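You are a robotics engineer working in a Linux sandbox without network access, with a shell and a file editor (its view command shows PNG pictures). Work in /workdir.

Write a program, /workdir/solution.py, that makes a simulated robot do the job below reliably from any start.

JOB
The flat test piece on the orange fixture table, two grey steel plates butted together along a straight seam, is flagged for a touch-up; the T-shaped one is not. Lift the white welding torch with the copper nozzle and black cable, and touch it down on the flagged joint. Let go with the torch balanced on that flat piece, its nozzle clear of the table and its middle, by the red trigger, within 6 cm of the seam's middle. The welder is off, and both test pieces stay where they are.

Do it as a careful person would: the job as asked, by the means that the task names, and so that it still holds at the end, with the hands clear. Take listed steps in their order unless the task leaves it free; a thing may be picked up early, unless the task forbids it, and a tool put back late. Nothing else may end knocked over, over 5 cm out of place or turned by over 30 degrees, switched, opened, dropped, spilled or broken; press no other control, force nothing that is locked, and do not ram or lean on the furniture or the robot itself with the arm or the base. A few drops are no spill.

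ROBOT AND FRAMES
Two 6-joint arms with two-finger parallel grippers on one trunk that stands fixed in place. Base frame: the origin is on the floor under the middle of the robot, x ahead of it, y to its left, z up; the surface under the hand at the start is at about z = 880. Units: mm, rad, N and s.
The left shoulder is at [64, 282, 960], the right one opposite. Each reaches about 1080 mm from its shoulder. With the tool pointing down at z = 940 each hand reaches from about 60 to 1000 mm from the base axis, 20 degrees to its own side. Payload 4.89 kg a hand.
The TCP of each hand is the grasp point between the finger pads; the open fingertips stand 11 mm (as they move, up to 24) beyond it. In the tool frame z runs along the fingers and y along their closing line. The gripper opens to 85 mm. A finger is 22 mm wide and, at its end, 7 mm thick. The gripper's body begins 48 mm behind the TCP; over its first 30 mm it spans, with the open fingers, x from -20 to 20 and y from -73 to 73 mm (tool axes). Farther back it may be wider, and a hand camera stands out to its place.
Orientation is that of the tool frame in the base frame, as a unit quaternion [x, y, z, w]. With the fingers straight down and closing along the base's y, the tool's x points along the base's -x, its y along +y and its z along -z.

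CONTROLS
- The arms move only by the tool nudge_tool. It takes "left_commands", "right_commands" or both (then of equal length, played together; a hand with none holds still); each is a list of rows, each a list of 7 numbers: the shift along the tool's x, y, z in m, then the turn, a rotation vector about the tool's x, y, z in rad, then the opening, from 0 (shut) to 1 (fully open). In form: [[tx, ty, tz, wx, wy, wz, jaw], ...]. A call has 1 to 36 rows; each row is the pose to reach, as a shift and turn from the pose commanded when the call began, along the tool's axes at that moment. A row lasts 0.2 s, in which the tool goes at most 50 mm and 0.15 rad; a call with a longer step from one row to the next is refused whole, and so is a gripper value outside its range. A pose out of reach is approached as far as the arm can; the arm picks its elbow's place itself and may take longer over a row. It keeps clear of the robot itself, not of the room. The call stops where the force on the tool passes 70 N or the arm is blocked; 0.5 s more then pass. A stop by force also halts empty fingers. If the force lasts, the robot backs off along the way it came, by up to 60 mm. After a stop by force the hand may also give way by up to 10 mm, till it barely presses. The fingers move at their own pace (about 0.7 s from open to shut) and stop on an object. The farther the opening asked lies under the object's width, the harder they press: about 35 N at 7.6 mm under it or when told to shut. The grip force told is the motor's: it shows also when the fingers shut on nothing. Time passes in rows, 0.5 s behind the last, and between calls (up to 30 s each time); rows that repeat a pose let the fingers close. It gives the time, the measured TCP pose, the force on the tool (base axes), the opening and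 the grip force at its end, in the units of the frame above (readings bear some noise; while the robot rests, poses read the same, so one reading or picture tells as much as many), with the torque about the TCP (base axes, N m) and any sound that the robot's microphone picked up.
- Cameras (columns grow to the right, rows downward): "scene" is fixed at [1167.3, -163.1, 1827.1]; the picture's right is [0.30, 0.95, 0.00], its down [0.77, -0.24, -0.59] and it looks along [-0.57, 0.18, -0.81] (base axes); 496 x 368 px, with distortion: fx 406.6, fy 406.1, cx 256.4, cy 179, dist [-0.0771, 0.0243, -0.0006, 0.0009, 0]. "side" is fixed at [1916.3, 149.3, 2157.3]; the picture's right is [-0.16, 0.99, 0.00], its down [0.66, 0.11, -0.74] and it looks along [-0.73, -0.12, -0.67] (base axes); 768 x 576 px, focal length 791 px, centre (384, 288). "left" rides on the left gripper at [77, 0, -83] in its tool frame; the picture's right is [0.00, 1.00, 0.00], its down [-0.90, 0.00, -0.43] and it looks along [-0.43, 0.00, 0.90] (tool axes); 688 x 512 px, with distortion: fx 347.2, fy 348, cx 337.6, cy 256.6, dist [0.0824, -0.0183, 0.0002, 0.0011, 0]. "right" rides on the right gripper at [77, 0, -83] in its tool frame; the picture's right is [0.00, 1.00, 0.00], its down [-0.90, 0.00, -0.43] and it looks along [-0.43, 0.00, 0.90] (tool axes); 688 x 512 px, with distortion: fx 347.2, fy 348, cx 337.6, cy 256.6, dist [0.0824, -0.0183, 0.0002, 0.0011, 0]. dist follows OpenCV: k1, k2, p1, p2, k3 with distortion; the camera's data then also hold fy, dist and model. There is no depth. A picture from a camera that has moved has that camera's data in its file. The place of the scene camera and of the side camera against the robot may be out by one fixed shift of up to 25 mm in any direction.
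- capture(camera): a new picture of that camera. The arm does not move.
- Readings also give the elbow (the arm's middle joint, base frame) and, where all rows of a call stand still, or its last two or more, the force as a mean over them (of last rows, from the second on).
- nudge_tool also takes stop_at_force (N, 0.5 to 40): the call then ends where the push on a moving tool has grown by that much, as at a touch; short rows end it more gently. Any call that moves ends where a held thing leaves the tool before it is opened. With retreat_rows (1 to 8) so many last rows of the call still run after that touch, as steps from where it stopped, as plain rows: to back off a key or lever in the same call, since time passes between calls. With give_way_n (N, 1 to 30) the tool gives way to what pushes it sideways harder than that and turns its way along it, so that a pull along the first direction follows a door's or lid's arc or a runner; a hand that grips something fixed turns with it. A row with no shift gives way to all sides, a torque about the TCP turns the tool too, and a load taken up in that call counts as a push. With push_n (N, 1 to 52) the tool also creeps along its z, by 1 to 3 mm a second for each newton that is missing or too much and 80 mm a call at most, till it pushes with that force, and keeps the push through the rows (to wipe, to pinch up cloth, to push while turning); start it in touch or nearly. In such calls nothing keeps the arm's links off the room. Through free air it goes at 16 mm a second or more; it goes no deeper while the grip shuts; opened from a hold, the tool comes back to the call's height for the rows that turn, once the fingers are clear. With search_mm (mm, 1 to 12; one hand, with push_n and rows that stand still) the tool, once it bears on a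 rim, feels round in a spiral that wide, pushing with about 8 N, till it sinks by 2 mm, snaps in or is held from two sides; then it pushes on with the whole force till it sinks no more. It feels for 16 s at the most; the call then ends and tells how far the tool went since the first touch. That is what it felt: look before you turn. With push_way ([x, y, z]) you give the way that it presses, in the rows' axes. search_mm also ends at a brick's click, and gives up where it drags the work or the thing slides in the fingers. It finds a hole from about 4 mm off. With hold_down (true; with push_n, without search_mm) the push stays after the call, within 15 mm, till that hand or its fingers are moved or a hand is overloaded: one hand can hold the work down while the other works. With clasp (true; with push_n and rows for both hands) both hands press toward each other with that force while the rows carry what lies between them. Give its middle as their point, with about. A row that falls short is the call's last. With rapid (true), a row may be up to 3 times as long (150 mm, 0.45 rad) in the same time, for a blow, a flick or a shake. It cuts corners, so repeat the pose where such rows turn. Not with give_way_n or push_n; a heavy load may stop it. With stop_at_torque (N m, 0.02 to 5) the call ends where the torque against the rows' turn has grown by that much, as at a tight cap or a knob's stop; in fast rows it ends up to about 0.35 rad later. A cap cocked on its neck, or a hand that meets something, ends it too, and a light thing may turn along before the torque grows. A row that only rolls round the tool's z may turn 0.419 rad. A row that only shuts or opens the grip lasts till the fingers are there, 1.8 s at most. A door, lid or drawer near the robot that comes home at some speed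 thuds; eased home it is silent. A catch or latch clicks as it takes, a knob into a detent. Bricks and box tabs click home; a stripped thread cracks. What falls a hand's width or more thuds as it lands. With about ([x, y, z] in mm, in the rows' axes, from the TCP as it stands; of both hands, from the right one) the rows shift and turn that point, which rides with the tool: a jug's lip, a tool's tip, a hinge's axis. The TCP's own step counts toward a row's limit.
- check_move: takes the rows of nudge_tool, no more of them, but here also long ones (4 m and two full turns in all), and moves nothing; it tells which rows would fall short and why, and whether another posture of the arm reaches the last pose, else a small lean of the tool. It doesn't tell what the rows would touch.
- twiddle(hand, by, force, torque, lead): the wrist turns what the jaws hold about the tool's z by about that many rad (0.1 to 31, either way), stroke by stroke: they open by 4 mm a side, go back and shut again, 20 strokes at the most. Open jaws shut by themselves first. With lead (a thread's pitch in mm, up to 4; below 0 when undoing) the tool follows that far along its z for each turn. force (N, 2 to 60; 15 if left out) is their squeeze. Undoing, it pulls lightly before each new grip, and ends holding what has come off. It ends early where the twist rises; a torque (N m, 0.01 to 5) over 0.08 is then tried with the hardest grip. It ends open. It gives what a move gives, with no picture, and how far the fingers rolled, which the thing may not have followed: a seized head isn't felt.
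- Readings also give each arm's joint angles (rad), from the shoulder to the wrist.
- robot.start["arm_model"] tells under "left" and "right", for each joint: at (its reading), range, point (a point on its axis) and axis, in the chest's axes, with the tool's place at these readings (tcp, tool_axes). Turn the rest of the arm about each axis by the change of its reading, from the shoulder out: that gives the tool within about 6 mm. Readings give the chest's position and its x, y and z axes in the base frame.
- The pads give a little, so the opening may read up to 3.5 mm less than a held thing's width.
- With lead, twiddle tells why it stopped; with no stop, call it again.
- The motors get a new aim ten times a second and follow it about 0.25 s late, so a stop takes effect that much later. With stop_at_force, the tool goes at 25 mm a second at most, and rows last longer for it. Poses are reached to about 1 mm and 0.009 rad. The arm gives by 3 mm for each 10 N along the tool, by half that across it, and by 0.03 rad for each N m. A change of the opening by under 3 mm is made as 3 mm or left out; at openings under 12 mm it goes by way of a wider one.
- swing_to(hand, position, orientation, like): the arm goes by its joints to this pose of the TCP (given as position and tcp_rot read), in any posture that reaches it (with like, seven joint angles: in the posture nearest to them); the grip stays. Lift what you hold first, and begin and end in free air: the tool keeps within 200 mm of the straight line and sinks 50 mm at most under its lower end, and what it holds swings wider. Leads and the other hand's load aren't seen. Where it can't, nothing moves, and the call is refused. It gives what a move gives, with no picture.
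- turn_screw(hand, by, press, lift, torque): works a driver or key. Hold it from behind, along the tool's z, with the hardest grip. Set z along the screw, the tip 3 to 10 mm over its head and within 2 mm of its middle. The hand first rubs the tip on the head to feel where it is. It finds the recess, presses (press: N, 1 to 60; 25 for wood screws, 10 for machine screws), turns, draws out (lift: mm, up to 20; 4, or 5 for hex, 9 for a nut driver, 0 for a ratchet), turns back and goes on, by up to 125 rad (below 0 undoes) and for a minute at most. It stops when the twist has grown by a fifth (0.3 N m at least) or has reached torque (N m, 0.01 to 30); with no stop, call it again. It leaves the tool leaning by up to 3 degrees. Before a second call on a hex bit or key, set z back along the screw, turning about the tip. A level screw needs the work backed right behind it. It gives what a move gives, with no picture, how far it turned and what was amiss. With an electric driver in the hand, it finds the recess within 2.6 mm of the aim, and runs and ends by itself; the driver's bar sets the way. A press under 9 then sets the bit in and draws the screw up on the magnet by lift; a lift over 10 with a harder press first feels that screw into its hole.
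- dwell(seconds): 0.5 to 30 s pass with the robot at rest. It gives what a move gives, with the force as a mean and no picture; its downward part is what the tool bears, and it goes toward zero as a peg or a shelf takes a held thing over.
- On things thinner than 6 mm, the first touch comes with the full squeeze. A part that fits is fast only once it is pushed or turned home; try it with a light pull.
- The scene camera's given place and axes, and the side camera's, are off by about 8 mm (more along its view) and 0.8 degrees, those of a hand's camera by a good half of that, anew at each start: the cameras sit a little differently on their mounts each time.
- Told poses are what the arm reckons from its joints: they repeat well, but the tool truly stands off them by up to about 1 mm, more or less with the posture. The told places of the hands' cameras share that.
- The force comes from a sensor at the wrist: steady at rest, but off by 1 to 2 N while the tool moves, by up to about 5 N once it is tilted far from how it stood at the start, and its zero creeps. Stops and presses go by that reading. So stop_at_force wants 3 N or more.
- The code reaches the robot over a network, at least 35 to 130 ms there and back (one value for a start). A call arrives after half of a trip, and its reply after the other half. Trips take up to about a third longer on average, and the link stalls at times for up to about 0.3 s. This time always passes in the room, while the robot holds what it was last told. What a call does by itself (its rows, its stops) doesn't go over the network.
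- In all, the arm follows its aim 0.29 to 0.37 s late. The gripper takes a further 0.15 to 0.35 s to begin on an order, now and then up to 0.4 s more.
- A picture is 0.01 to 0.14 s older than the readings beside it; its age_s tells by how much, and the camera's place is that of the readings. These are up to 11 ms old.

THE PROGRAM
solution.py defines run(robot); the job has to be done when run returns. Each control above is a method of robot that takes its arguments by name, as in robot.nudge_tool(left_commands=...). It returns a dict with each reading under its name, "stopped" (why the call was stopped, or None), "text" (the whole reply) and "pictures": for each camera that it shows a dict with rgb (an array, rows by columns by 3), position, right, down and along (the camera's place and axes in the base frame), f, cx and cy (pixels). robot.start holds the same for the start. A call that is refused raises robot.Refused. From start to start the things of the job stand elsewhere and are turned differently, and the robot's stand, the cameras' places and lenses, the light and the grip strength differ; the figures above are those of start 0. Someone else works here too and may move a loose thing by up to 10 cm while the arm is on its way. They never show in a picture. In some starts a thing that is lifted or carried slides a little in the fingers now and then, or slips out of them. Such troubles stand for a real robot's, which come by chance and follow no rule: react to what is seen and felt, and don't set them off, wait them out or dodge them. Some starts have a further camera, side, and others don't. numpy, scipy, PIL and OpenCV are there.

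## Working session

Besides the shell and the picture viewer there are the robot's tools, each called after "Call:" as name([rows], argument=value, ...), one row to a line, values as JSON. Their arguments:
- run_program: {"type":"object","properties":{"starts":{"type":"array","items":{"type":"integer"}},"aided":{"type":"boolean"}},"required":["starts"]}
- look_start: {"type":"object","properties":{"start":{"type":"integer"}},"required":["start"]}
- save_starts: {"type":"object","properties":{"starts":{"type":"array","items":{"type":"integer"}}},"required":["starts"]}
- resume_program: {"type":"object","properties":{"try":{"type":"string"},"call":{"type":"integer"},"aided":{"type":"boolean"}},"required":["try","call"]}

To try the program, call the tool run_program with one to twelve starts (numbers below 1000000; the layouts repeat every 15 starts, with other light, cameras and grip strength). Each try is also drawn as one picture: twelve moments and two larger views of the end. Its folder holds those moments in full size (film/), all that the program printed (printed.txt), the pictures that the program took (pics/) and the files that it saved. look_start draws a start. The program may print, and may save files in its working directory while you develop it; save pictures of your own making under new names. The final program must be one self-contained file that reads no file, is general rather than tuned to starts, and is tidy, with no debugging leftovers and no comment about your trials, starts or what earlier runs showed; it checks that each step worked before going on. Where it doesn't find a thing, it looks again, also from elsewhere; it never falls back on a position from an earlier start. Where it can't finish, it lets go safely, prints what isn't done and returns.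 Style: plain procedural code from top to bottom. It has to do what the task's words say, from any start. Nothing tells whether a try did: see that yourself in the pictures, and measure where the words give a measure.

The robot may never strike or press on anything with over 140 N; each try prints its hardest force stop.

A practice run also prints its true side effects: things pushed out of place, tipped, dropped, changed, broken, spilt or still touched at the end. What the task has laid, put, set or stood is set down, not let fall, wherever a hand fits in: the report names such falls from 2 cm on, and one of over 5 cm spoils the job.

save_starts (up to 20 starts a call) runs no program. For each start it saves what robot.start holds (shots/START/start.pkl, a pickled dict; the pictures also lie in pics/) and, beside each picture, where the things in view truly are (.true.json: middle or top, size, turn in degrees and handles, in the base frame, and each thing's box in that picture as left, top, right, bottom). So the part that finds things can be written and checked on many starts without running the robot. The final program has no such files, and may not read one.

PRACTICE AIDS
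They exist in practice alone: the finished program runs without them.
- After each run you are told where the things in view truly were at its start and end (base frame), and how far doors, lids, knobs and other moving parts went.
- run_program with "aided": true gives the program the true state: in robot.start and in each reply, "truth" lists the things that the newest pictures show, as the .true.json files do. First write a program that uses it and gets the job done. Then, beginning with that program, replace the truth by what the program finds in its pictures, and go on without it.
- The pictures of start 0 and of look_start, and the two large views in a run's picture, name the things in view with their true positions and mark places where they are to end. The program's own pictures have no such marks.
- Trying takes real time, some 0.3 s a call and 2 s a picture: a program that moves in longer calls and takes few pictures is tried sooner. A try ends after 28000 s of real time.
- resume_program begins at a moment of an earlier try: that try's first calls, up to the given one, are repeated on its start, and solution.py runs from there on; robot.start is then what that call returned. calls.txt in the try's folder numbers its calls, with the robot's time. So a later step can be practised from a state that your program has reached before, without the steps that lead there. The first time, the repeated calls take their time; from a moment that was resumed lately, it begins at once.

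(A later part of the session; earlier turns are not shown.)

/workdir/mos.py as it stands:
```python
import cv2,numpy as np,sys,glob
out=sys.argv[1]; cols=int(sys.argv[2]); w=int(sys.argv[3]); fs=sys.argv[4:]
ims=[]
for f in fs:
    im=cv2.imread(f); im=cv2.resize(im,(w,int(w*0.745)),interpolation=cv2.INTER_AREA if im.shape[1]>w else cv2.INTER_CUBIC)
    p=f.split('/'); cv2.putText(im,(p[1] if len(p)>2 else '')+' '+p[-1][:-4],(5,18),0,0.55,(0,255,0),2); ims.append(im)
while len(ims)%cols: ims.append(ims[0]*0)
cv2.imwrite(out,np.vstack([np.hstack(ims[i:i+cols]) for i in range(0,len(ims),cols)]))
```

Call:
run_program(starts=[0,6,9], aided=true)

```text
start 0: the program ran to its end; ended at 71 s after 42 calls; force stops 0; side effects: none; picture: runs/005_start0/film.png
truly, at the start (base frame, mm): welding torch middle [869.0, -164.0, 896.0], turned -50.0 degrees; butt joint test piece middle [447.0, 124.0, 884.0], turned 12.0 degrees; steel beam workpiece middle [722.0, 265.0, 925.0], turned -90.0 degrees; toggle clamp arm middle [631.0, -385.0, 1013.0], turned to -0.1 degrees (shut -3.0, open 78.0); clamp piston rod middle [540.0, -385.0, 968.0], slid to -0.1 (shut -4.0, open 50.0); T-joint test piece middle [495.0, 440.0, 902.0], turned -90.0 degrees; side pusher pad middle [807.0, 475.0, 930.0], slid to 1.0 (shut -22.0, open 3.0); side pusher pad middle [807.0, 15.0, 930.0], slid to 1.0 (shut -22.0, open 3.0); clamp valve lever middle [309.0, -256.0, 848.0], turned to 50.0 degrees (shut -50.0, open 50.0); side pusher valve lever middle [309.0, -101.0, 848.0], turned to 50.0 degrees (shut -50.0, open 50.0); welding torch nozzle middle [834.0, -303.0, 896.0], turned -50.0 degrees
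truly, at the end (base frame, mm): welding torch middle [369.0, 171.0, 918.0], turned -114.0 degrees; butt joint test piece middle [447.0, 124.0, 884.0], turned 12.0 degrees; welding torch trigger middle [407.0, 179.0, 923.0], slid to -0.0 (shut 0.0, open 4.0); steel beam workpiece middle [722.0, 265.0, 925.0], turned -90.0 degrees; T-joint test piece middle [495.0, 440.0, 902.0], turned -90.0 degrees; clamp piston rod middle [540.0, 845.0, 968.0], slid to -0.1 (shut -4.0, open 50.0); side pusher valve lever middle [309.0, -101.0, 848.0], turned to 50.0 degrees (shut -50.0, open 50.0); side pusher pad middle [807.0, 15.0, 930.0], slid to 1.0 (shut -22.0, open 3.0)
truly, parts that move: toggle clamp arm turns from -3 (shut) to 78 (open) degrees: -0.1 at the start, -0.1 to -0.1 on the way, -0.1 at the end; clamp piston rod slides from -4 (shut) to 50 (open) mm: -0.1 at the start, -0.1 to -0.1 on the way, -0.1 at the end; side pusher pad slides from -22 (shut) to 3 (open) mm: 1 at the start, 1 to 1 on the way, 1 at the end; clamp valve lever turns from -50 (shut) to 50 (open) degrees: 50 at the start, 50 to 50 on the way, 50 at the end; side pusher valve lever turns from -50 (shut) to 50 (open) degrees: 50 at the start, 50 to 50 on the way, 50 at the end; toggle clamp arm turns from -3 (shut) to 78 (open) degrees: -0.1 at the start, -0.1 to -0.1 on the way, -0.1 at the end; welding torch trigger slides from 0 (shut) to 4 (open) mm: -0 at the start, -0 to 0.6 on the way, -0 at the end; toggle clamp arm turns from -3 (shut) to 78 (open) degrees: -0.1 at the start, -0.1 to -0.1 on the way, -0.1 at the end
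  t=50 p=[473. 166. 980.] yaw=58 w=37.2 Fxyz=[  6.3  -2.  -11.9] Fst=[1.6 6.4] M(s,t,z)=[ 0.58  0.06 -1.32] 
scan       t=52 p=[460. 171. 980.] yaw=74 w=42.2 Fxyz=[  8.6  -1.9 -12.9] Fst=[0.6 8.7] M(s,t,z)=[ 0.67  0.01 -1.83] 
scan       t=54 p=[449. 173. 979.] yaw=89 w=47.1 Fxyz=[ 12.4  -3.  -12.8] Fst=[-2.7 12.5] M(s,t,z)=[ 0.73  0.22 -2.5 ] 
scan       t=57 p=[457. 174. 981.] yaw=77 w=47.1 Fxyz=[  6.   -1.8 -12.6] Fst=[-0.4  6.2] M(s,t,z)=[ 0.5   0.19 -1.27] 
      TRUE centre [389.0, 128.0, 950.0] yaw 58.0 H [460.0, 179.0, 968.0] nozzle [300.0, 21.0, 910.0] [893.0, 927.0] trig [414.0, 156.0, 961.0] [0.83, -0.49, -0.27] -0.0 piece [447.0, 124.0, 884.0] dist 83
low        t=59 p=[460. 173. 940.] yaw=75 w=47.1 Fxyz=[ 3.   1.3 -3.7] Fst=[2.  2.6] M(s,t,z)=[ 0.54 -0.36 -1.29] 
      TRUE centre [390.0, 129.0, 914.0] yaw 55.0 H [463.0, 179.0, 927.0] nozzle [296.0, 24.0, 883.0] [867.0, 898.0] trig [416.0, 158.0, 922.0] [0.81, -0.55, -0.22] -0.0 piece [447.0, 124.0, 884.0] dist 62
down       t=60 p=[461. 172. 925.] yaw=75 w=47.1 Fxyz=[ 4.9  1.  -2. ] Fst=[2.2 4.5] M(s,t,z)=[ 0.18 -0.19 -1.29] 
down       t=62 p=[460. 172. 922.] yaw=75 w=47.1 Fxyz=[5.9 1.4 1.2] Fst=[2.9 5.4] M(s,t,z)=[ 0.18 -0.18 -1.31] 
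down       t=63 p=[460. 173. 921.] yaw=75 w=47.1 Fxyz=[4.5 1.1 9.7] Fst=[2.2 4.1] M(s,t,z)=[ 0.07 -0.1  -1.35] 
down       t=65 p=[460. 173. 918.] yaw=75 w=46.7 Fxyz=[ 5.   3.5 21.4] Fst=[4.7 3.9] M(s,t,z)=[ 0.36 -0.23 -1.35] 
      TRUE centre [390.0, 127.0, 904.0] yaw 54.0 H [463.0, 179.0, 905.0] nozzle [298.0, 17.0, 904.0] [892.0, 915.0] trig [416.0, 157.0, 904.0] [0.81, -0.58, 0.0] 0.1 piece [447.0, 124.0, 884.0] dist 59
open       t=68 p=[459. 172. 905.] yaw=76 w=73.3 Fxyz=[ 4.  -1.2  3.9] Fst=[-0.2  4.2] M(s,t,z)=[ 0.01 -0.05 -0.36] 
      TRUE centre [371.0, 131.0, 903.0] yaw 38.0 H [456.0, 160.0, 910.0] nozzle [252.0, 52.0, 889.0] [875.0, 904.0] trig [405.0, 152.0, 906.0] [0.61, -0.79, 0.0] -0.0 piece [447.0, 124.0, 884.0] dist 77
away       t=71 p=[ 457.  172. 1020.] yaw=75 w=73.0 Fxyz=[-0.9 -0.4  0.4] Fst=[-0.6 -0.8] M(s,t,z)=[-0.09  0.06 -0.04] 
      TRUE centre [369.0, 171.0, 918.0] yaw 16.0 H [458.0, 172.0, 918.0] nozzle [230.0, 138.0, 898.0] [877.0, 919.0] trig [407.0, 179.0, 923.0] [0.34, -0.79, -0.51] -0.0 piece [447.0, 124.0, 884.0] dist 95
      TRUE centre [369.0, 171.0, 918.0] yaw 16.0 H [458.0, 172.0, 918.0] nozzle [230.0, 138.0, 898.0] [877.0, 919.0] trig [407.0, 179.0, 923.0] [0.34, -0.79, -0.51] -0.0 piece [447.0, 124.0, 884.0] dist 95

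start 6: the program ran to its end; ended at 73 s after 42 calls; force stops 1, the hardest at 76 N; side effects: none; picture: runs/005_start6/film.png
truly, at the start (base frame, mm): welding torch middle [869.0, -214.0, 896.0], turned -50.0 degrees; butt joint test piece middle [590.0, 234.0, 884.0], turned -169.0 degrees; toggle clamp arm middle [630.0, -435.0, 1013.0], turned to -0.1 degrees (shut -3.0, open 78.0); clamp piston rod middle [540.0, -435.0, 968.0], slid to -0.1 (shut -4.0, open 50.0); steel beam workpiece middle [722.0, 215.0, 925.0], turned -90.0 degrees; T-joint test piece middle [495.0, 390.0, 902.0], turned -90.0 degrees; side pusher valve lever middle [309.0, -151.0, 848.0], turned to 50.0 degrees (shut -50.0, open 50.0); clamp valve lever middle [309.0, -306.0, 848.0], turned to 50.0 degrees (shut -50.0, open 50.0); side pusher pad middle [807.0, -35.0, 930.0], slid to 1.0 (shut -22.0, open 3.0); side pusher pad middle [807.0, 425.0, 930.0], slid to 1.0 (shut -22.0, open 3.0); welding torch nozzle middle [834.0, -353.0, 896.0], turned -50.0 degrees
truly, at the end (base frame, mm): welding torch middle [514.0, 243.0, 924.0], turned -85.0 degrees; butt joint test piece middle [590.0, 234.0, 884.0], turned -169.0 degrees; welding torch trigger middle [544.0, 267.0, 932.0], slid to -0.0 (shut 0.0, open 4.0); steel beam workpiece middle [722.0, 215.0, 925.0], turned -90.0 degrees; T-joint test piece middle [495.0, 390.0, 902.0], turned -90.0 degrees; side pusher pad middle [807.0, 425.0, 930.0], slid to 1.0 (shut -22.0, open 3.0); welding torch nozzle middle [404.0, 155.0, 893.0], turned -86.0 degrees; clamp piston rod middle [540.0, 795.0, 968.0], slid to -0.1 (shut -4.0, open 50.0); toggle clamp arm middle [631.0, 795.0, 1013.0], turned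 to -0.1 degrees (shut -3.0, open 78.0); side pusher pad middle [807.0, -35.0, 930.0], slid to 1.0 (shut -22.0, open 3.0)
truly, parts that move: toggle clamp arm turns from -3 (shut) to 78 (open) degrees: -0.1 at the start, -0.1 to -0.1 on the way, -0.1 at the end; clamp piston rod slides from -4 (shut) to 50 (open) mm: -0.1 at the start, -0.1 to -0.1 on the way, -0.1 at the end; side pusher valve lever turns from -50 (shut) to 50 (open) degrees: 50 at the start, 50 to 50 on the way, 50 at the end; clamp valve lever turns from -50 (shut) to 50 (open) degrees: 50 at the start, 50 to 50 on the way, 50 at the end; side pusher pad slides from -22 (shut) to 3 (open) mm: 1 at the start, 1 to 1 on the way, 1 at the end; toggle clamp arm turns from -3 (shut) to 78 (open) degrees: -0.1 at the start, -0.1 to -0.1 on the way, -0.1 at the end; toggle clamp arm turns from -3 (shut) to 78 (open) degrees: -0.1 at the start, -0.1 to -0.1 on the way, -0.1 at the end; welding torch trigger slides from 0 (shut) to 4 (open) mm: -0 at the start, -0 to 0.5 on the way, -0 at the end
 w=36.4 Fxyz=[  8.7  -1.8 -12.5] Fst=[5.1 7.3] M(s,t,z)=[ 0.31 -0.19 -1.27] 
scan       t=51 p=[616. 276. 980.] yaw=59 w=40.3 Fxyz=[ 11.   -2.8 -12.8] Fst=[ 3.3 10.9] M(s,t,z)=[ 0.46 -0.14 -1.88] 
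scan       t=53 p=[603. 281. 980.] yaw=74 w=44.5 Fxyz=[ 12.2  -3.7 -12.8] Fst=[-0.2 12.8] M(s,t,z)=[ 0.48  0.05 -2.35] 
scan       t=56 p=[591. 283. 981.] yaw=89 w=46.3 Fxyz=[ 13.1  -4.9 -12.4] Fst=[-4.6 13.2] M(s,t,z)=[ 0.52  0.31 -2.86] 
scan       t=58 p=[599. 285. 980.] yaw=78 w=46.3 Fxyz=[  5.3  -2.2 -12. ] Fst=[-1.1  5.7] M(s,t,z)=[ 0.17  0.21 -1.32] 
      TRUE centre [534.0, 234.0, 961.0] yaw 59.0 H [603.0, 290.0, 970.0] nozzle None None trig [558.0, 265.0, 968.0] [0.84, -0.47, -0.27] -0.0 piece [590.0, 234.0, 884.0] dist 90
low        t=60 p=[602. 284. 943.] yaw=76 w=45.5 Fxyz=[ 1.5 -2.7  0.8] Fst=[-2.3  2.1] M(s,t,z)=[ 0.22  0.18 -0.84] 
      TRUE centre [536.0, 234.0, 921.0] yaw 58.0 H [606.0, 288.0, 933.0] nozzle None None trig [561.0, 264.0, 930.0] [0.84, -0.48, -0.27] -0.0 piece [590.0, 234.0, 884.0] dist 62
down       t=62 p=[602. 283. 942.] yaw=75 w=44.7 Fxyz=[-1.7 -1.9 28.6] Fst=[-2.3 -1.2] M(s,t,z)=[ 0.55  0.   -0.76] 
down       t=64 p=[603. 284. 927.] yaw=74 w=42.9 Fxyz=[-0.3  4.3 39.6] Fst=[ 4.  -1.5] M(s,t,z)=[ 0.72  0.01 -1.09] 
down       t=65 p=[603. 284. 926.] yaw=74 w=43.2 Fxyz=[ 1.6 10.3 53.9] Fst=[10.4 -1.3] M(s,t,z)=[ 1.23 -0.33 -1.56] 
down       t=66 p=[603. 283. 927.] yaw=74 w=42.9 Fxyz=[ 1.5 14.5 68.4] Fst=[14.3 -2.6] M(s,t,z)=[ 0.26  0.03 -0.42] stopped in row 3 (right hand): the force on the to
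      TRUE centre [538.0, 231.0, 921.0] yaw 59.0 H [607.0, 286.0, 934.0] nozzle None None trig [563.0, 261.0, 929.0] [0.85, -0.47, -0.23] 0.5 piece [590.0, 234.0, 884.0] dist 60
open       t=69 p=[604. 284. 926.] yaw=76 w=72.8 Fxyz=[-0.2  1.8  0.9] Fst=[ 1.6 -0.6] M(s,t,z)=[ 0.12  0.06 -0.09] 
      TRUE centre [514.0, 244.0, 923.0] yaw 45.0 H [594.0, 281.0, 934.0] nozzle None None trig [544.0, 268.0, 931.0] [0.71, -0.63, -0.32] -0.0 piece [590.0, 234.0, 884.0] dist 83
away       t=73 p=[ 605.  284. 1043.] yaw=75 w=72.8 Fxyz=[-0.1 -0.4 -0.4] Fst=[-0.4  0.1] M(s,t,z)=[ 0.02  0.09 -0.  ] 
      TRUE centre [514.0, 243.0, 924.0] yaw 45.0 H [594.0, 281.0, 934.0] nozzle None None trig [544.0, 267.0, 932.0] [0.7, -0.62, -0.36] -0.0 piece [590.0, 234.0, 884.0] dist 83
      TRUE centre [514.0, 243.0, 924.0] yaw 45.0 H [594.0, 281.0, 934.0] nozzle None None trig [544.0, 267.0, 932.0] [0.7, -0.62, -0.36] -0.0 piece [590.0, 234.0, 884.0] dist 83

start 9: the program ran to its end; ended at 69 s after 42 calls; force stops 1, the hardest at 70 N; side effects: none; picture: runs/005_start9/film.png
truly, at the start (base frame, mm): welding torch middle [819.0, -213.0, 896.0], turned -50.0 degrees; butt joint test piece middle [517.0, 48.0, 884.0], turned 79.0 degrees; toggle clamp arm middle [580.0, -435.0, 1013.0], turned to -0.1 degrees (shut -3.0, open 78.0); clamp piston rod middle [490.0, -435.0, 968.0], slid to -0.1 (shut -4.0, open 50.0); welding torch nozzle middle [784.0, -353.0, 896.0], turned -50.0 degrees; clamp piston rod middle [840.0, -435.0, 968.0], slid to -0.1 (shut -4.0, open 50.0); steel beam workpiece middle [672.0, 215.0, 925.0], turned -90.0 degrees; side pusher pad middle [757.0, -515.0, 930.0], slid to 1.0 (shut -22.0, open 3.0); welding torch trigger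 middle [830.0, -175.0, 896.0], slid to -0.0 (shut 0.0, open 4.0); side pusher pad middle [757.0, -35.0, 930.0], slid to 1.0 (shut -22.0, open 3.0); toggle clamp arm middle [930.0, -435.0, 1013.0], turned to -0.1 degrees (shut -3.0, open 78.0); T-joint test piece middle [445.0, 390.0, 902.0], turned -90.0 degrees; side pusher pad middle [715.0, -648.0, 930.0], slid to 0.9 (shut -22.0, open 3.0)
truly, at the end (base frame, mm): welding torch middle [467.0, 33.0, 920.0], turned -68.0 degrees; butt joint test piece middle [516.0, 47.0, 884.0], turned 79.0 degrees; welding torch trigger middle [490.0, 65.0, 928.0], slid to -0.0 (shut 0.0, open 4.0); steel beam workpiece middle [672.0, 215.0, 925.0], turned -90.0 degrees; welding torch nozzle middle [387.0, -84.0, 892.0], turned -68.0 degrees; side pusher pad middle [757.0, -35.0, 930.0], slid to 1.0 (shut -22.0, open 3.0); T-joint test piece middle [445.0, 390.0, 902.0], turned -90.0 degrees; side pusher valve lever middle [259.0, -151.0, 848.0], turned to 50.0 degrees (shut -50.0, open 50.0); side pusher pad middle [757.0, 425.0, 930.0], slid to 1.0 (shut -22.0, open 3.0)
truly, parts that move: toggle clamp arm turns from -3 (shut) to 78 (open) degrees: -0.1 at the start, -0.1 to -0.1 on the way, -0.1 at the end; clamp piston rod slides from -4 (shut) to 50 (open) mm: -0.1 at the start, -0.1 to -0.1 on the way, -0.1 at the end; side pusher pad slides from -22 (shut) to 3 (open) mm: 1 at the start, 0.9 to 1 on the way, 1 at the end; welding torch trigger slides from 0 (shut) to 4 (open) mm: -0 at the start, -0 to -0 on the way, -0 at the end; toggle clamp arm turns from -3 (shut) to 78 (open) degrees: -0.1 at the start, -0.1 to -0.1 on the way, -0.1 at the end; toggle clamp arm turns from -3 (shut) to 78 (open) degrees: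 -0.1 at the start, -0.1 to -0.1 on the way, -0.1 at the end; side pusher valve lever turns from -50 (shut) to 50 (open) degrees: 50 at the start, 50 to 50 on the way, 50 at the end
z=[  9.3  -0.8 -13.3] Fst=[4.2 8.3] M(s,t,z)=[ 0.48 -0.14 -1.54] 
scan       t=51 p=[529.  95. 980.] yaw=74 w=39.1 Fxyz=[  9.7  -1.  -12.9] Fst=[1.7 9.6] M(s,t,z)=[ 0.53  0.06 -1.9 ] 
scan       t=53 p=[516.  98. 980.] yaw=90 w=42.5 Fxyz=[  9.6  -1.  -13.2] Fst=[-1.   9.6] M(s,t,z)=[ 0.65  0.16 -1.84] 
scan       t=55 p=[529.  97. 980.] yaw=77 w=42.5 Fxyz=[  3.7  -0.5 -12.4] Fst=[0.3 3.7] M(s,t,z)=[ 0.17  0.22 -0.88] 
      TRUE centre [467.0, 39.0, 955.0] yaw 65.0 H [530.0, 100.0, 970.0] nozzle [393.0, -80.0, 919.0] [903.0, 935.0] trig [488.0, 71.0, 964.0] [0.89, -0.39, -0.24] -0.0 piece [517.0, 48.0, 884.0] dist 82
low        t=57 p=[530.  97. 940.] yaw=75 w=42.2 Fxyz=[ 3.2  0.4 -4.8] Fst=[1.2 3. ] M(s,t,z)=[ 0.35 -0.11 -0.81] 
      TRUE centre [466.0, 40.0, 918.0] yaw 63.0 H [531.0, 99.0, 930.0] nozzle [388.0, -79.0, 891.0] [876.0, 906.0] trig [488.0, 72.0, 926.0] [0.88, -0.43, -0.22] -0.0 piece [517.0, 48.0, 884.0] dist 58
down       t=59 p=[530.  97. 936.] yaw=75 w=42.2 Fxyz=[ 3.4  2.2 17.3] Fst=[3.  2.7] M(s,t,z)=[ 0.59 -0.17 -0.9 ] 
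down       t=61 p=[531.  97. 932.] yaw=75 w=42.2 Fxyz=[-0.1  2.3 39.2] Fst=[ 2.2 -0.7] M(s,t,z)=[ 0.36  0.17 -1.08] 
down       t=62 p=[530.  96. 917.] yaw=75 w=40.8 Fxyz=[ 0.1  3.5 42.5] Fst=[ 3.4 -0.8] M(s,t,z)=[ 0.39 -0.18 -1.12] 
down       t=64 p=[530.  97. 916.] yaw=75 w=41.1 Fxyz=[ 0.9  4.1 49.7] Fst=[ 4.2 -0.2] M(s,t,z)=[ 0.52 -0.32 -1.17] 
      TRUE centre [468.0, 38.0, 913.0] yaw 64.0 H [532.0, 99.0, 921.0] nozzle [392.0, -84.0, 891.0] [876.0, 906.0] trig [489.0, 70.0, 919.0] [0.88, -0.42, -0.21] -0.0 piece [517.0, 48.0, 884.0] dist 55
open       t=66 p=[531.  97. 911.] yaw=75 w=57.5 Fxyz=[-2.6  1.1 20.4] Fst=[ 0.4 -2.8] M(s,t,z)=[-0.07  0.04 -0.02] stopped in row 3 (right hand): the force on the to
      TRUE centre [467.0, 33.0, 920.0] yaw 62.0 H [533.0, 93.0, 929.0] nozzle [387.0, -84.0, 892.0] [877.0, 908.0] trig [490.0, 65.0, 928.0] [0.85, -0.41, -0.32] -0.0 piece [516.0, 47.0, 884.0] dist 59
away       t=69 p=[ 531.   97. 1031.] yaw=75 w=72.8 Fxyz=[-0.2 -0.1 -0.6] Fst=[-0.2 -0.1] M(s,t,z)=[0.03 0.07 0.  ] 
      TRUE centre [467.0, 33.0, 920.0] yaw 62.0 H [533.0, 93.0, 929.0] nozzle [387.0, -84.0, 892.0] [877.0, 908.0] trig [490.0, 65.0, 928.0] [0.85, -0.41, -0.32] -0.0 piece [516.0, 47.0, 884.0] dist 59
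      TRUE centre [467.0, 33.0, 920.0] yaw 62.0 H [533.0, 93.0, 929.0] nozzle [387.0, -84.0, 892.0] [877.0, 908.0] trig [490.0, 65.0, 928.0] [0.85, -0.41, -0.32] -0.0 piece [516.0, 47.0, 884.0] dist 59
```

```bash
cd /workdir; for d in $(ls -d runs/* | tail -3); do echo $d; cat $d/printed.txt; done
```

```text
runs/005_start0
left [ 450  620 1200]
    2.9 [449.2, 620.1, 1199.7] F [0.1, 0.1, -0.9] M [-0.01, 0.03, 0.0] w 85.1 0.1 el [15.1, 365.0, 1379.0] None
      TRUE centre [869.0, -164.0, 896.0] yaw 80.0 H [913.0, -85.0, 896.0] nozzle [834.0, -303.0, 896.0] [885.0, 908.0] trig [880.0, -125.0, 896.0] [0.98, -0.17, 0.0] -0.0 piece [447.0, 124.0, 884.0] dist 511
shut       t=19 p=[913. -85. 906.] yaw=80 w=36.9 Fxyz=[-2.5  0.   1.1] Fst=[-0.4 -2.5] M(s,t,z)=[-0.02  0.04 -0.16] 
      TRUE centre [869.0, -163.0, 896.0] yaw 80.0 H [914.0, -85.0, 896.0] nozzle [833.0, -303.0, 896.0] [885.0, 908.0] trig [880.0, -125.0, 896.0] [0.98, -0.18, 0.0] -0.0 piece [447.0, 124.0, 884.0] dist 510
lift       t=20 p=[914. -85. 924.] yaw=80 w=36.9 Fxyz=[  0.1  -0.2 -10.9] Fst=[-0.2  0.1] M(s,t,z)=[ 0.06  0.12 -0.22] 
lift       t=22 p=[913. -85. 956.] yaw=80 w=36.9 Fxyz=[  1.1  -0.  -11.7] Fst=[0.2 1. ] M(s,t,z)=[ 0.17  0.   -0.33] 
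lift       t=24 p=[ 897.  -85. 1016.] yaw=78 w=36.9 Fxyz=[  1.4   0.2 -12. ] Fst=[0.5 1.3] M(s,t,z)=[ 0.27 -0.2  -0.41] 
      TRUE centre [851.0, -161.0, 998.0] yaw 78.0 H [898.0, -85.0, 1006.0] nozzle [809.0, -298.0, 986.0] [972.0, 1000.0] trig [863.0, -123.0, 1002.0] [0.98, -0.22, 0.0] -0.0 piece [447.0, 124.0, 884.0] dist 506
up         t=26 p=[ 853.  -66. 1046.] yaw=72 w=36.9 Fxyz=[  2.2   1.  -13.8] Fst=[1.6 1.8] M(s,t,z)=[ 0.24 -0.42 -0.5 ] 
carry      t=29 p=[ 762.  -10. 1045.] yaw=63 w=37.2 Fxyz=[  5.    0.7 -13.8] Fst=[2.9 4.1] M(s,t,z)=[ 0.05 -0.17 -0.98] 
carry      t=31 p=[ 669.   45. 1043.] yaw=57 w=38.8 Fxyz=[ 10.4   0.3 -13.8] Fst=[6.  8.5] M(s,t,z)=[ 0.08 -0.09 -1.43] 
carry      t=34 p=[ 573.   99. 1043.] yaw=51 w=39.9 Fxyz=[ 10.8   1.1 -13.2] Fst=[7.6 7.8] M(s,t,z)=[-0.05 -0.12 -1.38] 
carry      t=36 p=[ 481.  157. 1039.] yaw=45 w=39.9 Fxyz=[ 11.6   0.3 -13.6] Fst=[8.4 8. ] M(s,t,z)=[ 0.28 -0.12 -1.16] 
over       t=39 p=[ 402.  197. 1039.] yaw=45 w=39.9 Fxyz=[ 10.7  -0.7 -13.4] Fst=[7.1 8.1] M(s,t,z)=[ 0.39 -0.19 -1.29] 
      TRUE centre [318.0, 173.0, 1021.0] yaw 36.0 H [404.0, 198.0, 1027.0] nozzle [195.0, 99.0, 1003.0] [989.0, 1018.0] trig [352.0, 192.0, 1026.0] [0.59, -0.78, -0.2] -0.0 piece [447.0, 124.0, 884.0] dist 190
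back       t=41 p=[ 440.  181. 1012.] yaw=46 w=39.9 Fxyz=[  5.4  -0.2 -12.7] Fst=[3.6 4. ] M(s,t,z)=[ 0.28  0.01 -0.66] 
back       t=43 p=[483. 160. 981.] yaw=46 w=38.4 Fxyz=[  3.1  -0.2 -11.5] Fst=[2.  2.3] M(s,t,z)=[ 0.22  0.09 -0.55] 
      TRUE centre [404.0, 129.0, 947.0] yaw 44.0 H [485.0, 161.0, 967.0] nozzle [293.0, 47.0, 905.0] [887.0, 922.0] trig [435.0, 151.0, 959.0] [0.69, -0.69, -0.22] -0.0 piece [447.0, 124.0, 884.0] dist 71
scan       t=45 p=[489. 149. 980.] yaw=31 w=36.9 Fxyz=[  2.3   0.6 -11.8] Fst=[2.3 0.7] M(s,t,z)=[ 0.21  0.03 -0.15] 
scan       t=47 p=[484. 159. 980.] yaw=44 w=36.9 Fxyz=[  3.6  -0.2 -11.7] Fst=[2.4 2.7] M(s,t,z)=[ 0.35 -0.06 -0.62] 
scan       t=50 p=[473. 166. 980.] yaw=58 w=37.2 Fxyz=[  6.3  -2.  -11.9] Fst=[1.6 6.4] M(s,t,z)=[ 0.58  0.06 -1.32] 
scan       t=52 p=[460. 171. 980.] yaw=74 w=42.2 Fxyz=[  8.6  -1.9 -12.9] Fst=[0.6 8.7] M(s,t,z)=[ 0.67  0.01 -1.83] 
scan       t=54 p=[449. 173. 979.] yaw=89 w=47.1 Fxyz=[ 12.4  -3.  -12.8] Fst=[-2.7 12.5] M(s,t,z)=[ 0.73  0.22 -2.5 ] 
scan       t=57 p=[457. 174. 981.] yaw=77 w=47.1 Fxyz=[  6.   -1.8 -12.6] Fst=[-0.4  6.2] M(s,t,z)=[ 0.5   0.19 -1.27] 
      TRUE centre [389.0, 128.0, 950.0] yaw 58.0 H [460.0, 179.0, 968.0] nozzle [300.0, 21.0, 910.0] [893.0, 927.0] trig [414.0, 156.0, 961.0] [0.83, -0.49, -0.27] -0.0 piece [447.0, 124.0, 884.0] dist 83
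low        t=59 p=[460. 173. 940.] yaw=75 w=47.1 Fxyz=[ 3.   1.3 -3.7] Fst=[2.  2.6] M(s,t,z)=[ 0.54 -0.36 -1.29] 
      TRUE centre [390.0, 129.0, 914.0] yaw 55.0 H [463.0, 179.0, 927.0] nozzle [296.0, 24.0, 883.0] [867.0, 898.0] trig [416.0, 158.0, 922.0] [0.81, -0.55, -0.22] -0.0 piece [447.0, 124.0, 884.0] dist 62
down       t=60 p=[461. 172. 925.] yaw=75 w=47.1 Fxyz=[ 4.9  1.  -2. ] Fst=[2.2 4.5] M(s,t,z)=[ 0.18 -0.19 -1.29] 
down       t=62 p=[460. 172. 922.] yaw=75 w=47.1 Fxyz=[5.9 1.4 1.2] Fst=[2.9 5.4] M(s,t,z)=[ 0.18 -0.18 -1.31] 
down       t=63 p=[460. 173. 921.] yaw=75 w=47.1 Fxyz=[4.5 1.1 9.7] Fst=[2.2 4.1] M(s,t,z)=[ 0.07 -0.1  -1.35] 
down       t=65 p=[460. 173. 918.] yaw=75 w=46.7 Fxyz=[ 5.   3.5 21.4] Fst=[4.7 3.9] M(s,t,z)=[ 0.36 -0.23 -1.35] 
      TRUE centre [390.0, 127.0, 904.0] yaw 54.0 H [463.0, 179.0, 905.0] nozzle [298.0, 17.0, 904.0] [892.0, 915.0] trig [416.0, 157.0, 904.0] [0.81, -0.58, 0.0] 0.1 piece [447.0, 124.0, 884.0] dist 59
open       t=68 p=[459. 172. 905.] yaw=76 w=73.3 Fxyz=[ 4.  -1.2  3.9] Fst=[-0.2  4.2] M(s,t,z)=[ 0.01 -0.05 -0.36] 
      TRUE centre [371.0, 131.0, 903.0] yaw 38.0 H [456.0, 160.0, 910.0] nozzle [252.0, 52.0, 889.0] [875.0, 904.0] trig [405.0, 152.0, 906.0] [0.61, -0.79, 0.0] -0.0 piece [447.0, 124.0, 884.0] dist 77
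away       t=71 p=[ 457.  172. 1020.] yaw=75 w=73.0 Fxyz=[-0.9 -0.4  0.4] Fst=[-0.6 -0.8] M(s,t,z)=[-0.09  0.06 -0.04] 
      TRUE centre [369.0, 171.0, 918.0] yaw 16.0 H [458.0, 172.0, 918.0] nozzle [230.0, 138.0, 898.0] [877.0, 919.0] trig [407.0, 179.0, 923.0] [0.34, -0.79, -0.51] -0.0 piece [447.0, 124.0, 884.0] dist 95
      TRUE centre [369.0, 171.0, 918.0] yaw 16.0 H [458.0, 172.0, 918.0] nozzle [230.0, 138.0, 898.0] [877.0, 919.0] trig [407.0, 179.0, 923.0] [0.34, -0.79, -0.51] -0.0 piece [447.0, 124.0, 884.0] dist 95
runs/005_start6
left [ 450  620 1200]
    3.2 [449.6, 620.0, 1200.1] F [0.3, -0.4, -0.5] M [0.08, 0.02, 0.0] w 85.3 0.1 el [14.9, 365.9, 1378.8] None
      TRUE centre [869.0, -214.0, 896.0] yaw 80.0 H [913.0, -135.0, 896.0] nozzle [834.0, -353.0, 896.0] [885.0, 908.0] trig [880.0, -175.0, 896.0] [0.98, -0.17, 0.0] -0.0 piece [590.0, 234.0, 884.0] dist 528
shut       t=18 p=[ 912. -135.  905.] yaw=80 w=36.9 Fxyz=[-0.7  0.1  0. ] Fst=[-0.  -0.7] M(s,t,z)=[-0.01  0.01  0.07] 
      TRUE centre [870.0, -213.0, 896.0] yaw 80.0 H [914.0, -135.0, 896.0] nozzle [833.0, -353.0, 896.0] [885.0, 908.0] trig [881.0, -175.0, 896.0] [0.98, -0.18, 0.0] -0.0 piece [590.0, 234.0, 884.0] dist 527
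lift       t=20 p=[ 914. -135.  926.] yaw=80 w=36.9 Fxyz=[  0.7  -0.3 -12. ] Fst=[-0.1  0.7] M(s,t,z)=[ 0.1   0.23 -0.21] 
lift       t=22 p=[ 912. -135.  956.] yaw=80 w=36.9 Fxyz=[  1.4   0.2 -12.2] Fst=[0.4 1.4] M(s,t,z)=[ 0.18 -0.   -0.36] 
lift       t=24 p=[ 898. -136. 1016.] yaw=78 w=36.9 Fxyz=[  1.9   0.2 -13.3] Fst=[0.6 1.8] M(s,t,z)=[ 0.28 -0.21 -0.42] 
      TRUE centre [851.0, -212.0, 1000.0] yaw 77.0 H [899.0, -136.0, 1007.0] nozzle [809.0, -349.0, 988.0] [974.0, 1002.0] trig [864.0, -174.0, 1003.0] [0.98, -0.22, 0.0] -0.0 piece [590.0, 234.0, 884.0] dist 528
up         t=26 p=[ 853. -115. 1045.] yaw=72 w=36.9 Fxyz=[  2.9   0.4 -13.6] Fst=[1.2 2.6] M(s,t,z)=[ 0.34 -0.33 -0.51] 
carry      t=29 p=[ 796.  -19. 1045.] yaw=63 w=36.9 Fxyz=[  3.5  -0.5 -13.5] Fst=[1.1 3.4] M(s,t,z)=[ 0.32 -0.29 -0.68] 
carry      t=32 p=[ 740.   75. 1043.] yaw=57 w=36.9 Fxyz=[  5.7  -1.3 -13.9] Fst=[2.1 5.5] M(s,t,z)=[ 0.33 -0.36 -1.14] 
carry      t=34 p=[ 681.  172. 1042.] yaw=51 w=37.7 Fxyz=[  7.5  -2.2 -13.2] Fst=[3.1 7.2] M(s,t,z)=[ 0.17 -0.16 -1.4 ] 
carry      t=37 p=[ 623.  267. 1040.] yaw=45 w=38.5 Fxyz=[  9.8  -2.7 -13.2] Fst=[5.  8.8] M(s,t,z)=[ 0.09 -0.1  -1.58] 
over       t=39 p=[ 544.  306. 1041.] yaw=45 w=39.3 Fxyz=[ 10.8  -2.3 -13.2] Fst=[5.9 9.3] M(s,t,z)=[ 0.41 -0.31 -1.47] 
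      TRUE centre [461.0, 278.0, 1024.0] yaw 39.0 H [546.0, 307.0, 1030.0] nozzle None None trig [495.0, 299.0, 1029.0] [0.62, -0.76, -0.17] -0.0 piece [590.0, 234.0, 884.0] dist 190
back       t=41 p=[ 584.  292. 1012.] yaw=47 w=38.7 Fxyz=[  3.9  -0.8 -11.8] Fst=[2.1 3.4] M(s,t,z)=[ 0.12 -0.   -0.63] 
back       t=43 p=[625. 270. 980.] yaw=45 w=38.7 Fxyz=[  3.4  -0.5 -11.5] Fst=[2.1 2.8] M(s,t,z)=[ 0.08 -0.01 -0.47] 
      TRUE centre [544.0, 240.0, 958.0] yaw 40.0 H [627.0, 270.0, 969.0] nozzle None None trig [576.0, 261.0, 965.0] [0.65, -0.73, -0.2] -0.0 piece [590.0, 234.0, 884.0] dist 81
scan       t=46 p=[634. 259. 980.] yaw=30 w=35.9 Fxyz=[  3.2   0.1 -11.7] Fst=[2.8 1.6] M(s,t,z)=[ 0.05 -0.06 -0.11] 
scan       t=48 p=[627. 268. 979.] yaw=43 w=36.4 Fxyz=[  8.7  -1.8 -12.5] Fst=[5.1 7.3] M(s,t,z)=[ 0.31 -0.19 -1.27] 
scan       t=51 p=[616. 276. 980.] yaw=59 w=40.3 Fxyz=[ 11.   -2.8 -12.8] Fst=[ 3.3 10.9] M(s,t,z)=[ 0.46 -0.14 -1.88] 
scan       t=53 p=[603. 281. 980.] yaw=74 w=44.5 Fxyz=[ 12.2  -3.7 -12.8] Fst=[-0.2 12.8] M(s,t,z)=[ 0.48  0.05 -2.35] 
scan       t=56 p=[591. 283. 981.] yaw=89 w=46.3 Fxyz=[ 13.1  -4.9 -12.4] Fst=[-4.6 13.2] M(s,t,z)=[ 0.52  0.31 -2.86] 
scan       t=58 p=[599. 285. 980.] yaw=78 w=46.3 Fxyz=[  5.3  -2.2 -12. ] Fst=[-1.1  5.7] M(s,t,z)=[ 0.17  0.21 -1.32] 
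      TRUE centre [534.0, 234.0, 961.0] yaw 59.0 H [603.0, 290.0, 970.0] nozzle None None trig [558.0, 265.0, 968.0] [0.84, -0.47, -0.27] -0.0 piece [590.0, 234.0, 884.0] dist 90
low        t=60 p=[602. 284. 943.] yaw=76 w=45.5 Fxyz=[ 1.5 -2.7  0.8] Fst=[-2.3  2.1] M(s,t,z)=[ 0.22  0.18 -0.84] 
      TRUE centre [536.0, 234.0, 921.0] yaw 58.0 H [606.0, 288.0, 933.0] nozzle None None trig [561.0, 264.0, 930.0] [0.84, -0.48, -0.27] -0.0 piece [590.0, 234.0, 884.0] dist 62
down       t=62 p=[602. 283. 942.] yaw=75 w=44.7 Fxyz=[-1.7 -1.9 28.6] Fst=[-2.3 -1.2] M(s,t,z)=[ 0.55  0.   -0.76] 
down       t=64 p=[603. 284. 927.] yaw=74 w=42.9 Fxyz=[-0.3  4.3 39.6] Fst=[ 4.  -1.5] M(s,t,z)=[ 0.72  0.01 -1.09] 
down       t=65 p=[603. 284. 926.] yaw=74 w=43.2 Fxyz=[ 1.6 10.3 53.9] Fst=[10.4 -1.3] M(s,t,z)=[ 1.23 -0.33 -1.56] 
down       t=66 p=[603. 283. 927.] yaw=74 w=42.9 Fxyz=[ 1.5 14.5 68.4] Fst=[14.3 -2.6] M(s,t,z)=[ 0.26  0.03 -0.42] stopped in row 3 (right hand): the force on the to
      TRUE centre [538.0, 231.0, 921.0] yaw 59.0 H [607.0, 286.0, 934.0] nozzle None None trig [563.0, 261.0, 929.0] [0.85, -0.47, -0.23] 0.5 piece [590.0, 234.0, 884.0] dist 60
open       t=69 p=[604. 284. 926.] yaw=76 w=72.8 Fxyz=[-0.2  1.8  0.9] Fst=[ 1.6 -0.6] M(s,t,z)=[ 0.12  0.06 -0.09] 
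      TRUE centre [514.0, 244.0, 923.0] yaw 45.0 H [594.0, 281.0, 934.0] nozzle None None trig [544.0, 268.0, 931.0] [0.71, -0.63, -0.32] -0.0 piece [590.0, 234.0, 884.0] dist 83
away       t=73 p=[ 605.  284. 1043.] yaw=75 w=72.8 Fxyz=[-0.1 -0.4 -0.4] Fst=[-0.4  0.1] M(s,t,z)=[ 0.02  0.09 -0.  ] 
      TRUE centre [514.0, 243.0, 924.0] yaw 45.0 H [594.0, 281.0, 934.0] nozzle None None trig [544.0, 267.0, 932.0] [0.7, -0.62, -0.36] -0.0 piece [590.0, 234.0, 884.0] dist 83
      TRUE centre [514.0, 243.0, 924.0] yaw 45.0 H [594.0, 281.0, 934.0] nozzle None None trig [544.0, 267.0, 932.0] [0.7, -0.62, -0.36] -0.0 piece [590.0, 234.0, 884.0] dist 83
runs/005_start9
left [ 450  620 1200]
    3.8 [449.4, 620.3, 1199.8] F [0.6, -0.9, -0.2] M [0.15, 0.06, 0.01] w 85.3 0.0 el [15.0, 365.0, 1379.0] None
      TRUE centre [819.0, -213.0, 896.0] yaw 80.0 H [863.0, -135.0, 896.0] nozzle [784.0, -353.0, 896.0] [885.0, 908.0] trig [830.0, -175.0, 896.0] [0.98, -0.17, 0.0] -0.0 piece [517.0, 48.0, 884.0] dist 399
shut       t=18 p=[ 863. -135.  906.] yaw=80 w=36.7 Fxyz=[0.6 1.3 1.4] Fst=[1.4 0.4] M(s,t,z)=[-0.01 -0.06  0.12] 
      TRUE centre [819.0, -214.0, 896.0] yaw 80.0 H [863.0, -136.0, 896.0] nozzle [783.0, -353.0, 896.0] [885.0, 908.0] trig [830.0, -176.0, 896.0] [0.98, -0.18, 0.0] -0.0 piece [517.0, 48.0, 884.0] dist 400
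lift       t=20 p=[ 863. -135.  925.] yaw=80 w=36.7 Fxyz=[  0.8   0.3 -11.8] Fst=[0.4 0.8] M(s,t,z)=[ 0.09  0.15 -0.21] 
lift       t=21 p=[ 863. -134.  956.] yaw=80 w=36.7 Fxyz=[  1.4   0.3 -12.4] Fst=[0.5 1.3] M(s,t,z)=[ 0.14  0.06 -0.31] 
lift       t=24 p=[ 848. -136. 1016.] yaw=78 w=36.7 Fxyz=[  2.    0.5 -13.3] Fst=[0.9 1.8] M(s,t,z)=[ 0.28 -0.2  -0.43] 
      TRUE centre [802.0, -213.0, 1000.0] yaw 78.0 H [849.0, -137.0, 1006.0] nozzle [760.0, -351.0, 990.0] [976.0, 1003.0] trig [814.0, -176.0, 1003.0] [0.98, -0.21, -0.01] -0.0 piece [517.0, 48.0, 884.0] dist 402
up         t=26 p=[ 803. -115. 1045.] yaw=72 w=36.7 Fxyz=[  2.6   0.4 -13.7] Fst=[1.2 2.3] M(s,t,z)=[ 0.3  -0.29 -0.55] 
carry      t=28 p=[ 740.  -67. 1045.] yaw=63 w=36.7 Fxyz=[  3.7   0.5 -14. ] Fst=[2.1 3.1] M(s,t,z)=[ 0.25 -0.36 -0.72] 
carry      t=30 p=[ 678.  -17. 1042.] yaw=57 w=37.1 Fxyz=[  6.9   0.2 -14.1] Fst=[3.9 5.6] M(s,t,z)=[ 0.14 -0.18 -1.11] 
carry      t=32 p=[ 615.   32. 1042.] yaw=51 w=37.1 Fxyz=[  9.5  -0.1 -14. ] Fst=[5.9 7.4] M(s,t,z)=[-0.01  0.02 -1.4 ] 
carry      t=35 p=[ 552.   81. 1040.] yaw=45 w=38.1 Fxyz=[ 11.4  -0.7 -13.9] Fst=[7.6 8.6] M(s,t,z)=[-0.02  0.18 -1.44] 
over       t=37 p=[ 470.  121. 1040.] yaw=45 w=38.1 Fxyz=[ 10.7  -0.3 -13.6] Fst=[7.3 7.8] M(s,t,z)=[ 0.15  0.02 -1.42] 
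      TRUE centre [388.0, 87.0, 1030.0] yaw 41.0 H [471.0, 120.0, 1031.0] nozzle [272.0, 1.0, 1029.0] [1017.0, 1041.0] trig [420.0, 110.0, 1031.0] [0.66, -0.75, -0.02] -0.0 piece [517.0, 48.0, 884.0] dist 194
back       t=39 p=[ 510.  105. 1011.] yaw=46 w=37.7 Fxyz=[  5.2  -0.  -12.7] Fst=[3.5 3.8] M(s,t,z)=[ 0.15 -0.05 -0.69] 
back       t=41 p=[553.  84. 981.] yaw=46 w=37.1 Fxyz=[  2.9   0.3 -12.2] Fst=[2.2 1.9] M(s,t,z)=[ 0.03  0.12 -0.39] 
      TRUE centre [472.0, 49.0, 953.0] yaw 44.0 H [553.0, 83.0, 970.0] nozzle [362.0, -36.0, 916.0] [899.0, 933.0] trig [503.0, 72.0, 963.0] [0.7, -0.69, -0.2] -0.0 piece [517.0, 48.0, 884.0] dist 77
scan       t=44 p=[560.  74. 980.] yaw=31 w=36.4 Fxyz=[  2.6   1.3 -12.2] Fst=[2.9 0.3] M(s,t,z)=[-0.06 -0.    0.  ] 
scan       t=46 p=[554.  82. 979.] yaw=44 w=36.4 Fxyz=[  5.4  -0.1 -12.7] Fst=[3.8 3.7] M(s,t,z)=[ 0.23 -0.12 -0.65] 
scan       t=48 p=[544.  91. 980.] yaw=58 w=36.7 Fxyz=[  9.3  -0.8 -13.3] Fst=[4.2 8.3] M(s,t,z)=[ 0.48 -0.14 -1.54] 
scan       t=51 p=[529.  95. 980.] yaw=74 w=39.1 Fxyz=[  9.7  -1.  -12.9] Fst=[1.7 9.6] M(s,t,z)=[ 0.53  0.06 -1.9 ] 
scan       t=53 p=[516.  98. 980.] yaw=90 w=42.5 Fxyz=[  9.6  -1.  -13.2] Fst=[-1.   9.6] M(s,t,z)=[ 0.65  0.16 -1.84] 
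scan       t=55 p=[529.  97. 980.] yaw=77 w=42.5 Fxyz=[  3.7  -0.5 -12.4] Fst=[0.3 3.7] M(s,t,z)=[ 0.17  0.22 -0.88] 
      TRUE centre [467.0, 39.0, 955.0] yaw 65.0 H [530.0, 100.0, 970.0] nozzle [393.0, -80.0, 919.0] [903.0, 935.0] trig [488.0, 71.0, 964.0] [0.89, -0.39, -0.24] -0.0 piece [517.0, 48.0, 884.0] dist 82
low        t=57 p=[530.  97. 940.] yaw=75 w=42.2 Fxyz=[ 3.2  0.4 -4.8] Fst=[1.2 3. ] M(s,t,z)=[ 0.35 -0.11 -0.81] 
      TRUE centre [466.0, 40.0, 918.0] yaw 63.0 H [531.0, 99.0, 930.0] nozzle [388.0, -79.0, 891.0] [876.0, 906.0] trig [488.0, 72.0, 926.0] [0.88, -0.43, -0.22] -0.0 piece [517.0, 48.0, 884.0] dist 58
down       t=59 p=[530.  97. 936.] yaw=75 w=42.2 Fxyz=[ 3.4  2.2 17.3] Fst=[3.  2.7] M(s,t,z)=[ 0.59 -0.17 -0.9 ] 
down       t=61 p=[531.  97. 932.] yaw=75 w=42.2 Fxyz=[-0.1  2.3 39.2] Fst=[ 2.2 -0.7] M(s,t,z)=[ 0.36  0.17 -1.08] 
down       t=62 p=[530.  96. 917.] yaw=75 w=40.8 Fxyz=[ 0.1  3.5 42.5] Fst=[ 3.4 -0.8] M(s,t,z)=[ 0.39 -0.18 -1.12] 
down       t=64 p=[530.  97. 916.] yaw=75 w=41.1 Fxyz=[ 0.9  4.1 49.7] Fst=[ 4.2 -0.2] M(s,t,z)=[ 0.52 -0.32 -1.17] 
      TRUE centre [468.0, 38.0, 913.0] yaw 64.0 H [532.0, 99.0, 921.0] nozzle [392.0, -84.0, 891.0] [876.0, 906.0] trig [489.0, 70.0, 919.0] [0.88, -0.42, -0.21] -0.0 piece [517.0, 48.0, 884.0] dist 55
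open       t=66 p=[531.  97. 911.] yaw=75 w=57.5 Fxyz=[-2.6  1.1 20.4] Fst=[ 0.4 -2.8] M(s,t,z)=[-0.07  0.04 -0.02] stopped in row 3 (right hand): the force on the to
      TRUE centre [467.0, 33.0, 920.0] yaw 62.0 H [533.0, 93.0, 929.0] nozzle [387.0, -84.0, 892.0] [877.0, 908.0] trig [490.0, 65.0, 928.0] [0.85, -0.41, -0.32] -0.0 piece [516.0, 47.0, 884.0] dist 59
away       t=69 p=[ 531.   97. 1031.] yaw=75 w=72.8 Fxyz=[-0.2 -0.1 -0.6] Fst=[-0.2 -0.1] M(s,t,z)=[0.03 0.07 0.  ] 
      TRUE centre [467.0, 33.0, 920.0] yaw 62.0 H [533.0, 93.0, 929.0] nozzle [387.0, -84.0, 892.0] [877.0, 908.0] trig [490.0, 65.0, 928.0] [0.85, -0.41, -0.32] -0.0 piece [516.0, 47.0, 884.0] dist 59
      TRUE centre [467.0, 33.0, 920.0] yaw 62.0 H [533.0, 93.0, 929.0] nozzle [387.0, -84.0, 892.0] [877.0, 908.0] trig [490.0, 65.0, 928.0] [0.85, -0.41, -0.32] -0.0 piece [516.0, 47.0, 884.0] dist 59
```

```bash
cd /workdir; ls runs/005_start6/pics | grep png | tr '\n' ' '; python3 mos.py pics/b.png 2 900 $(ls runs/005_start6/pics/*side.png | sed -n '3p;$p') $(ls runs/005_start9/pics/*side.png | tail -1) $(ls runs/005_start6/pics/*right.png | sed -n 4p)
```

```text
000_left.png 000_right.png 000_scene.png 000_side.png 005_right.png 011_right.png 016_right.png 026_side.png 030_side.png 039_side.png 041_side.png 047_right.png 050_right.png 052_right.png 053_side.png 
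```

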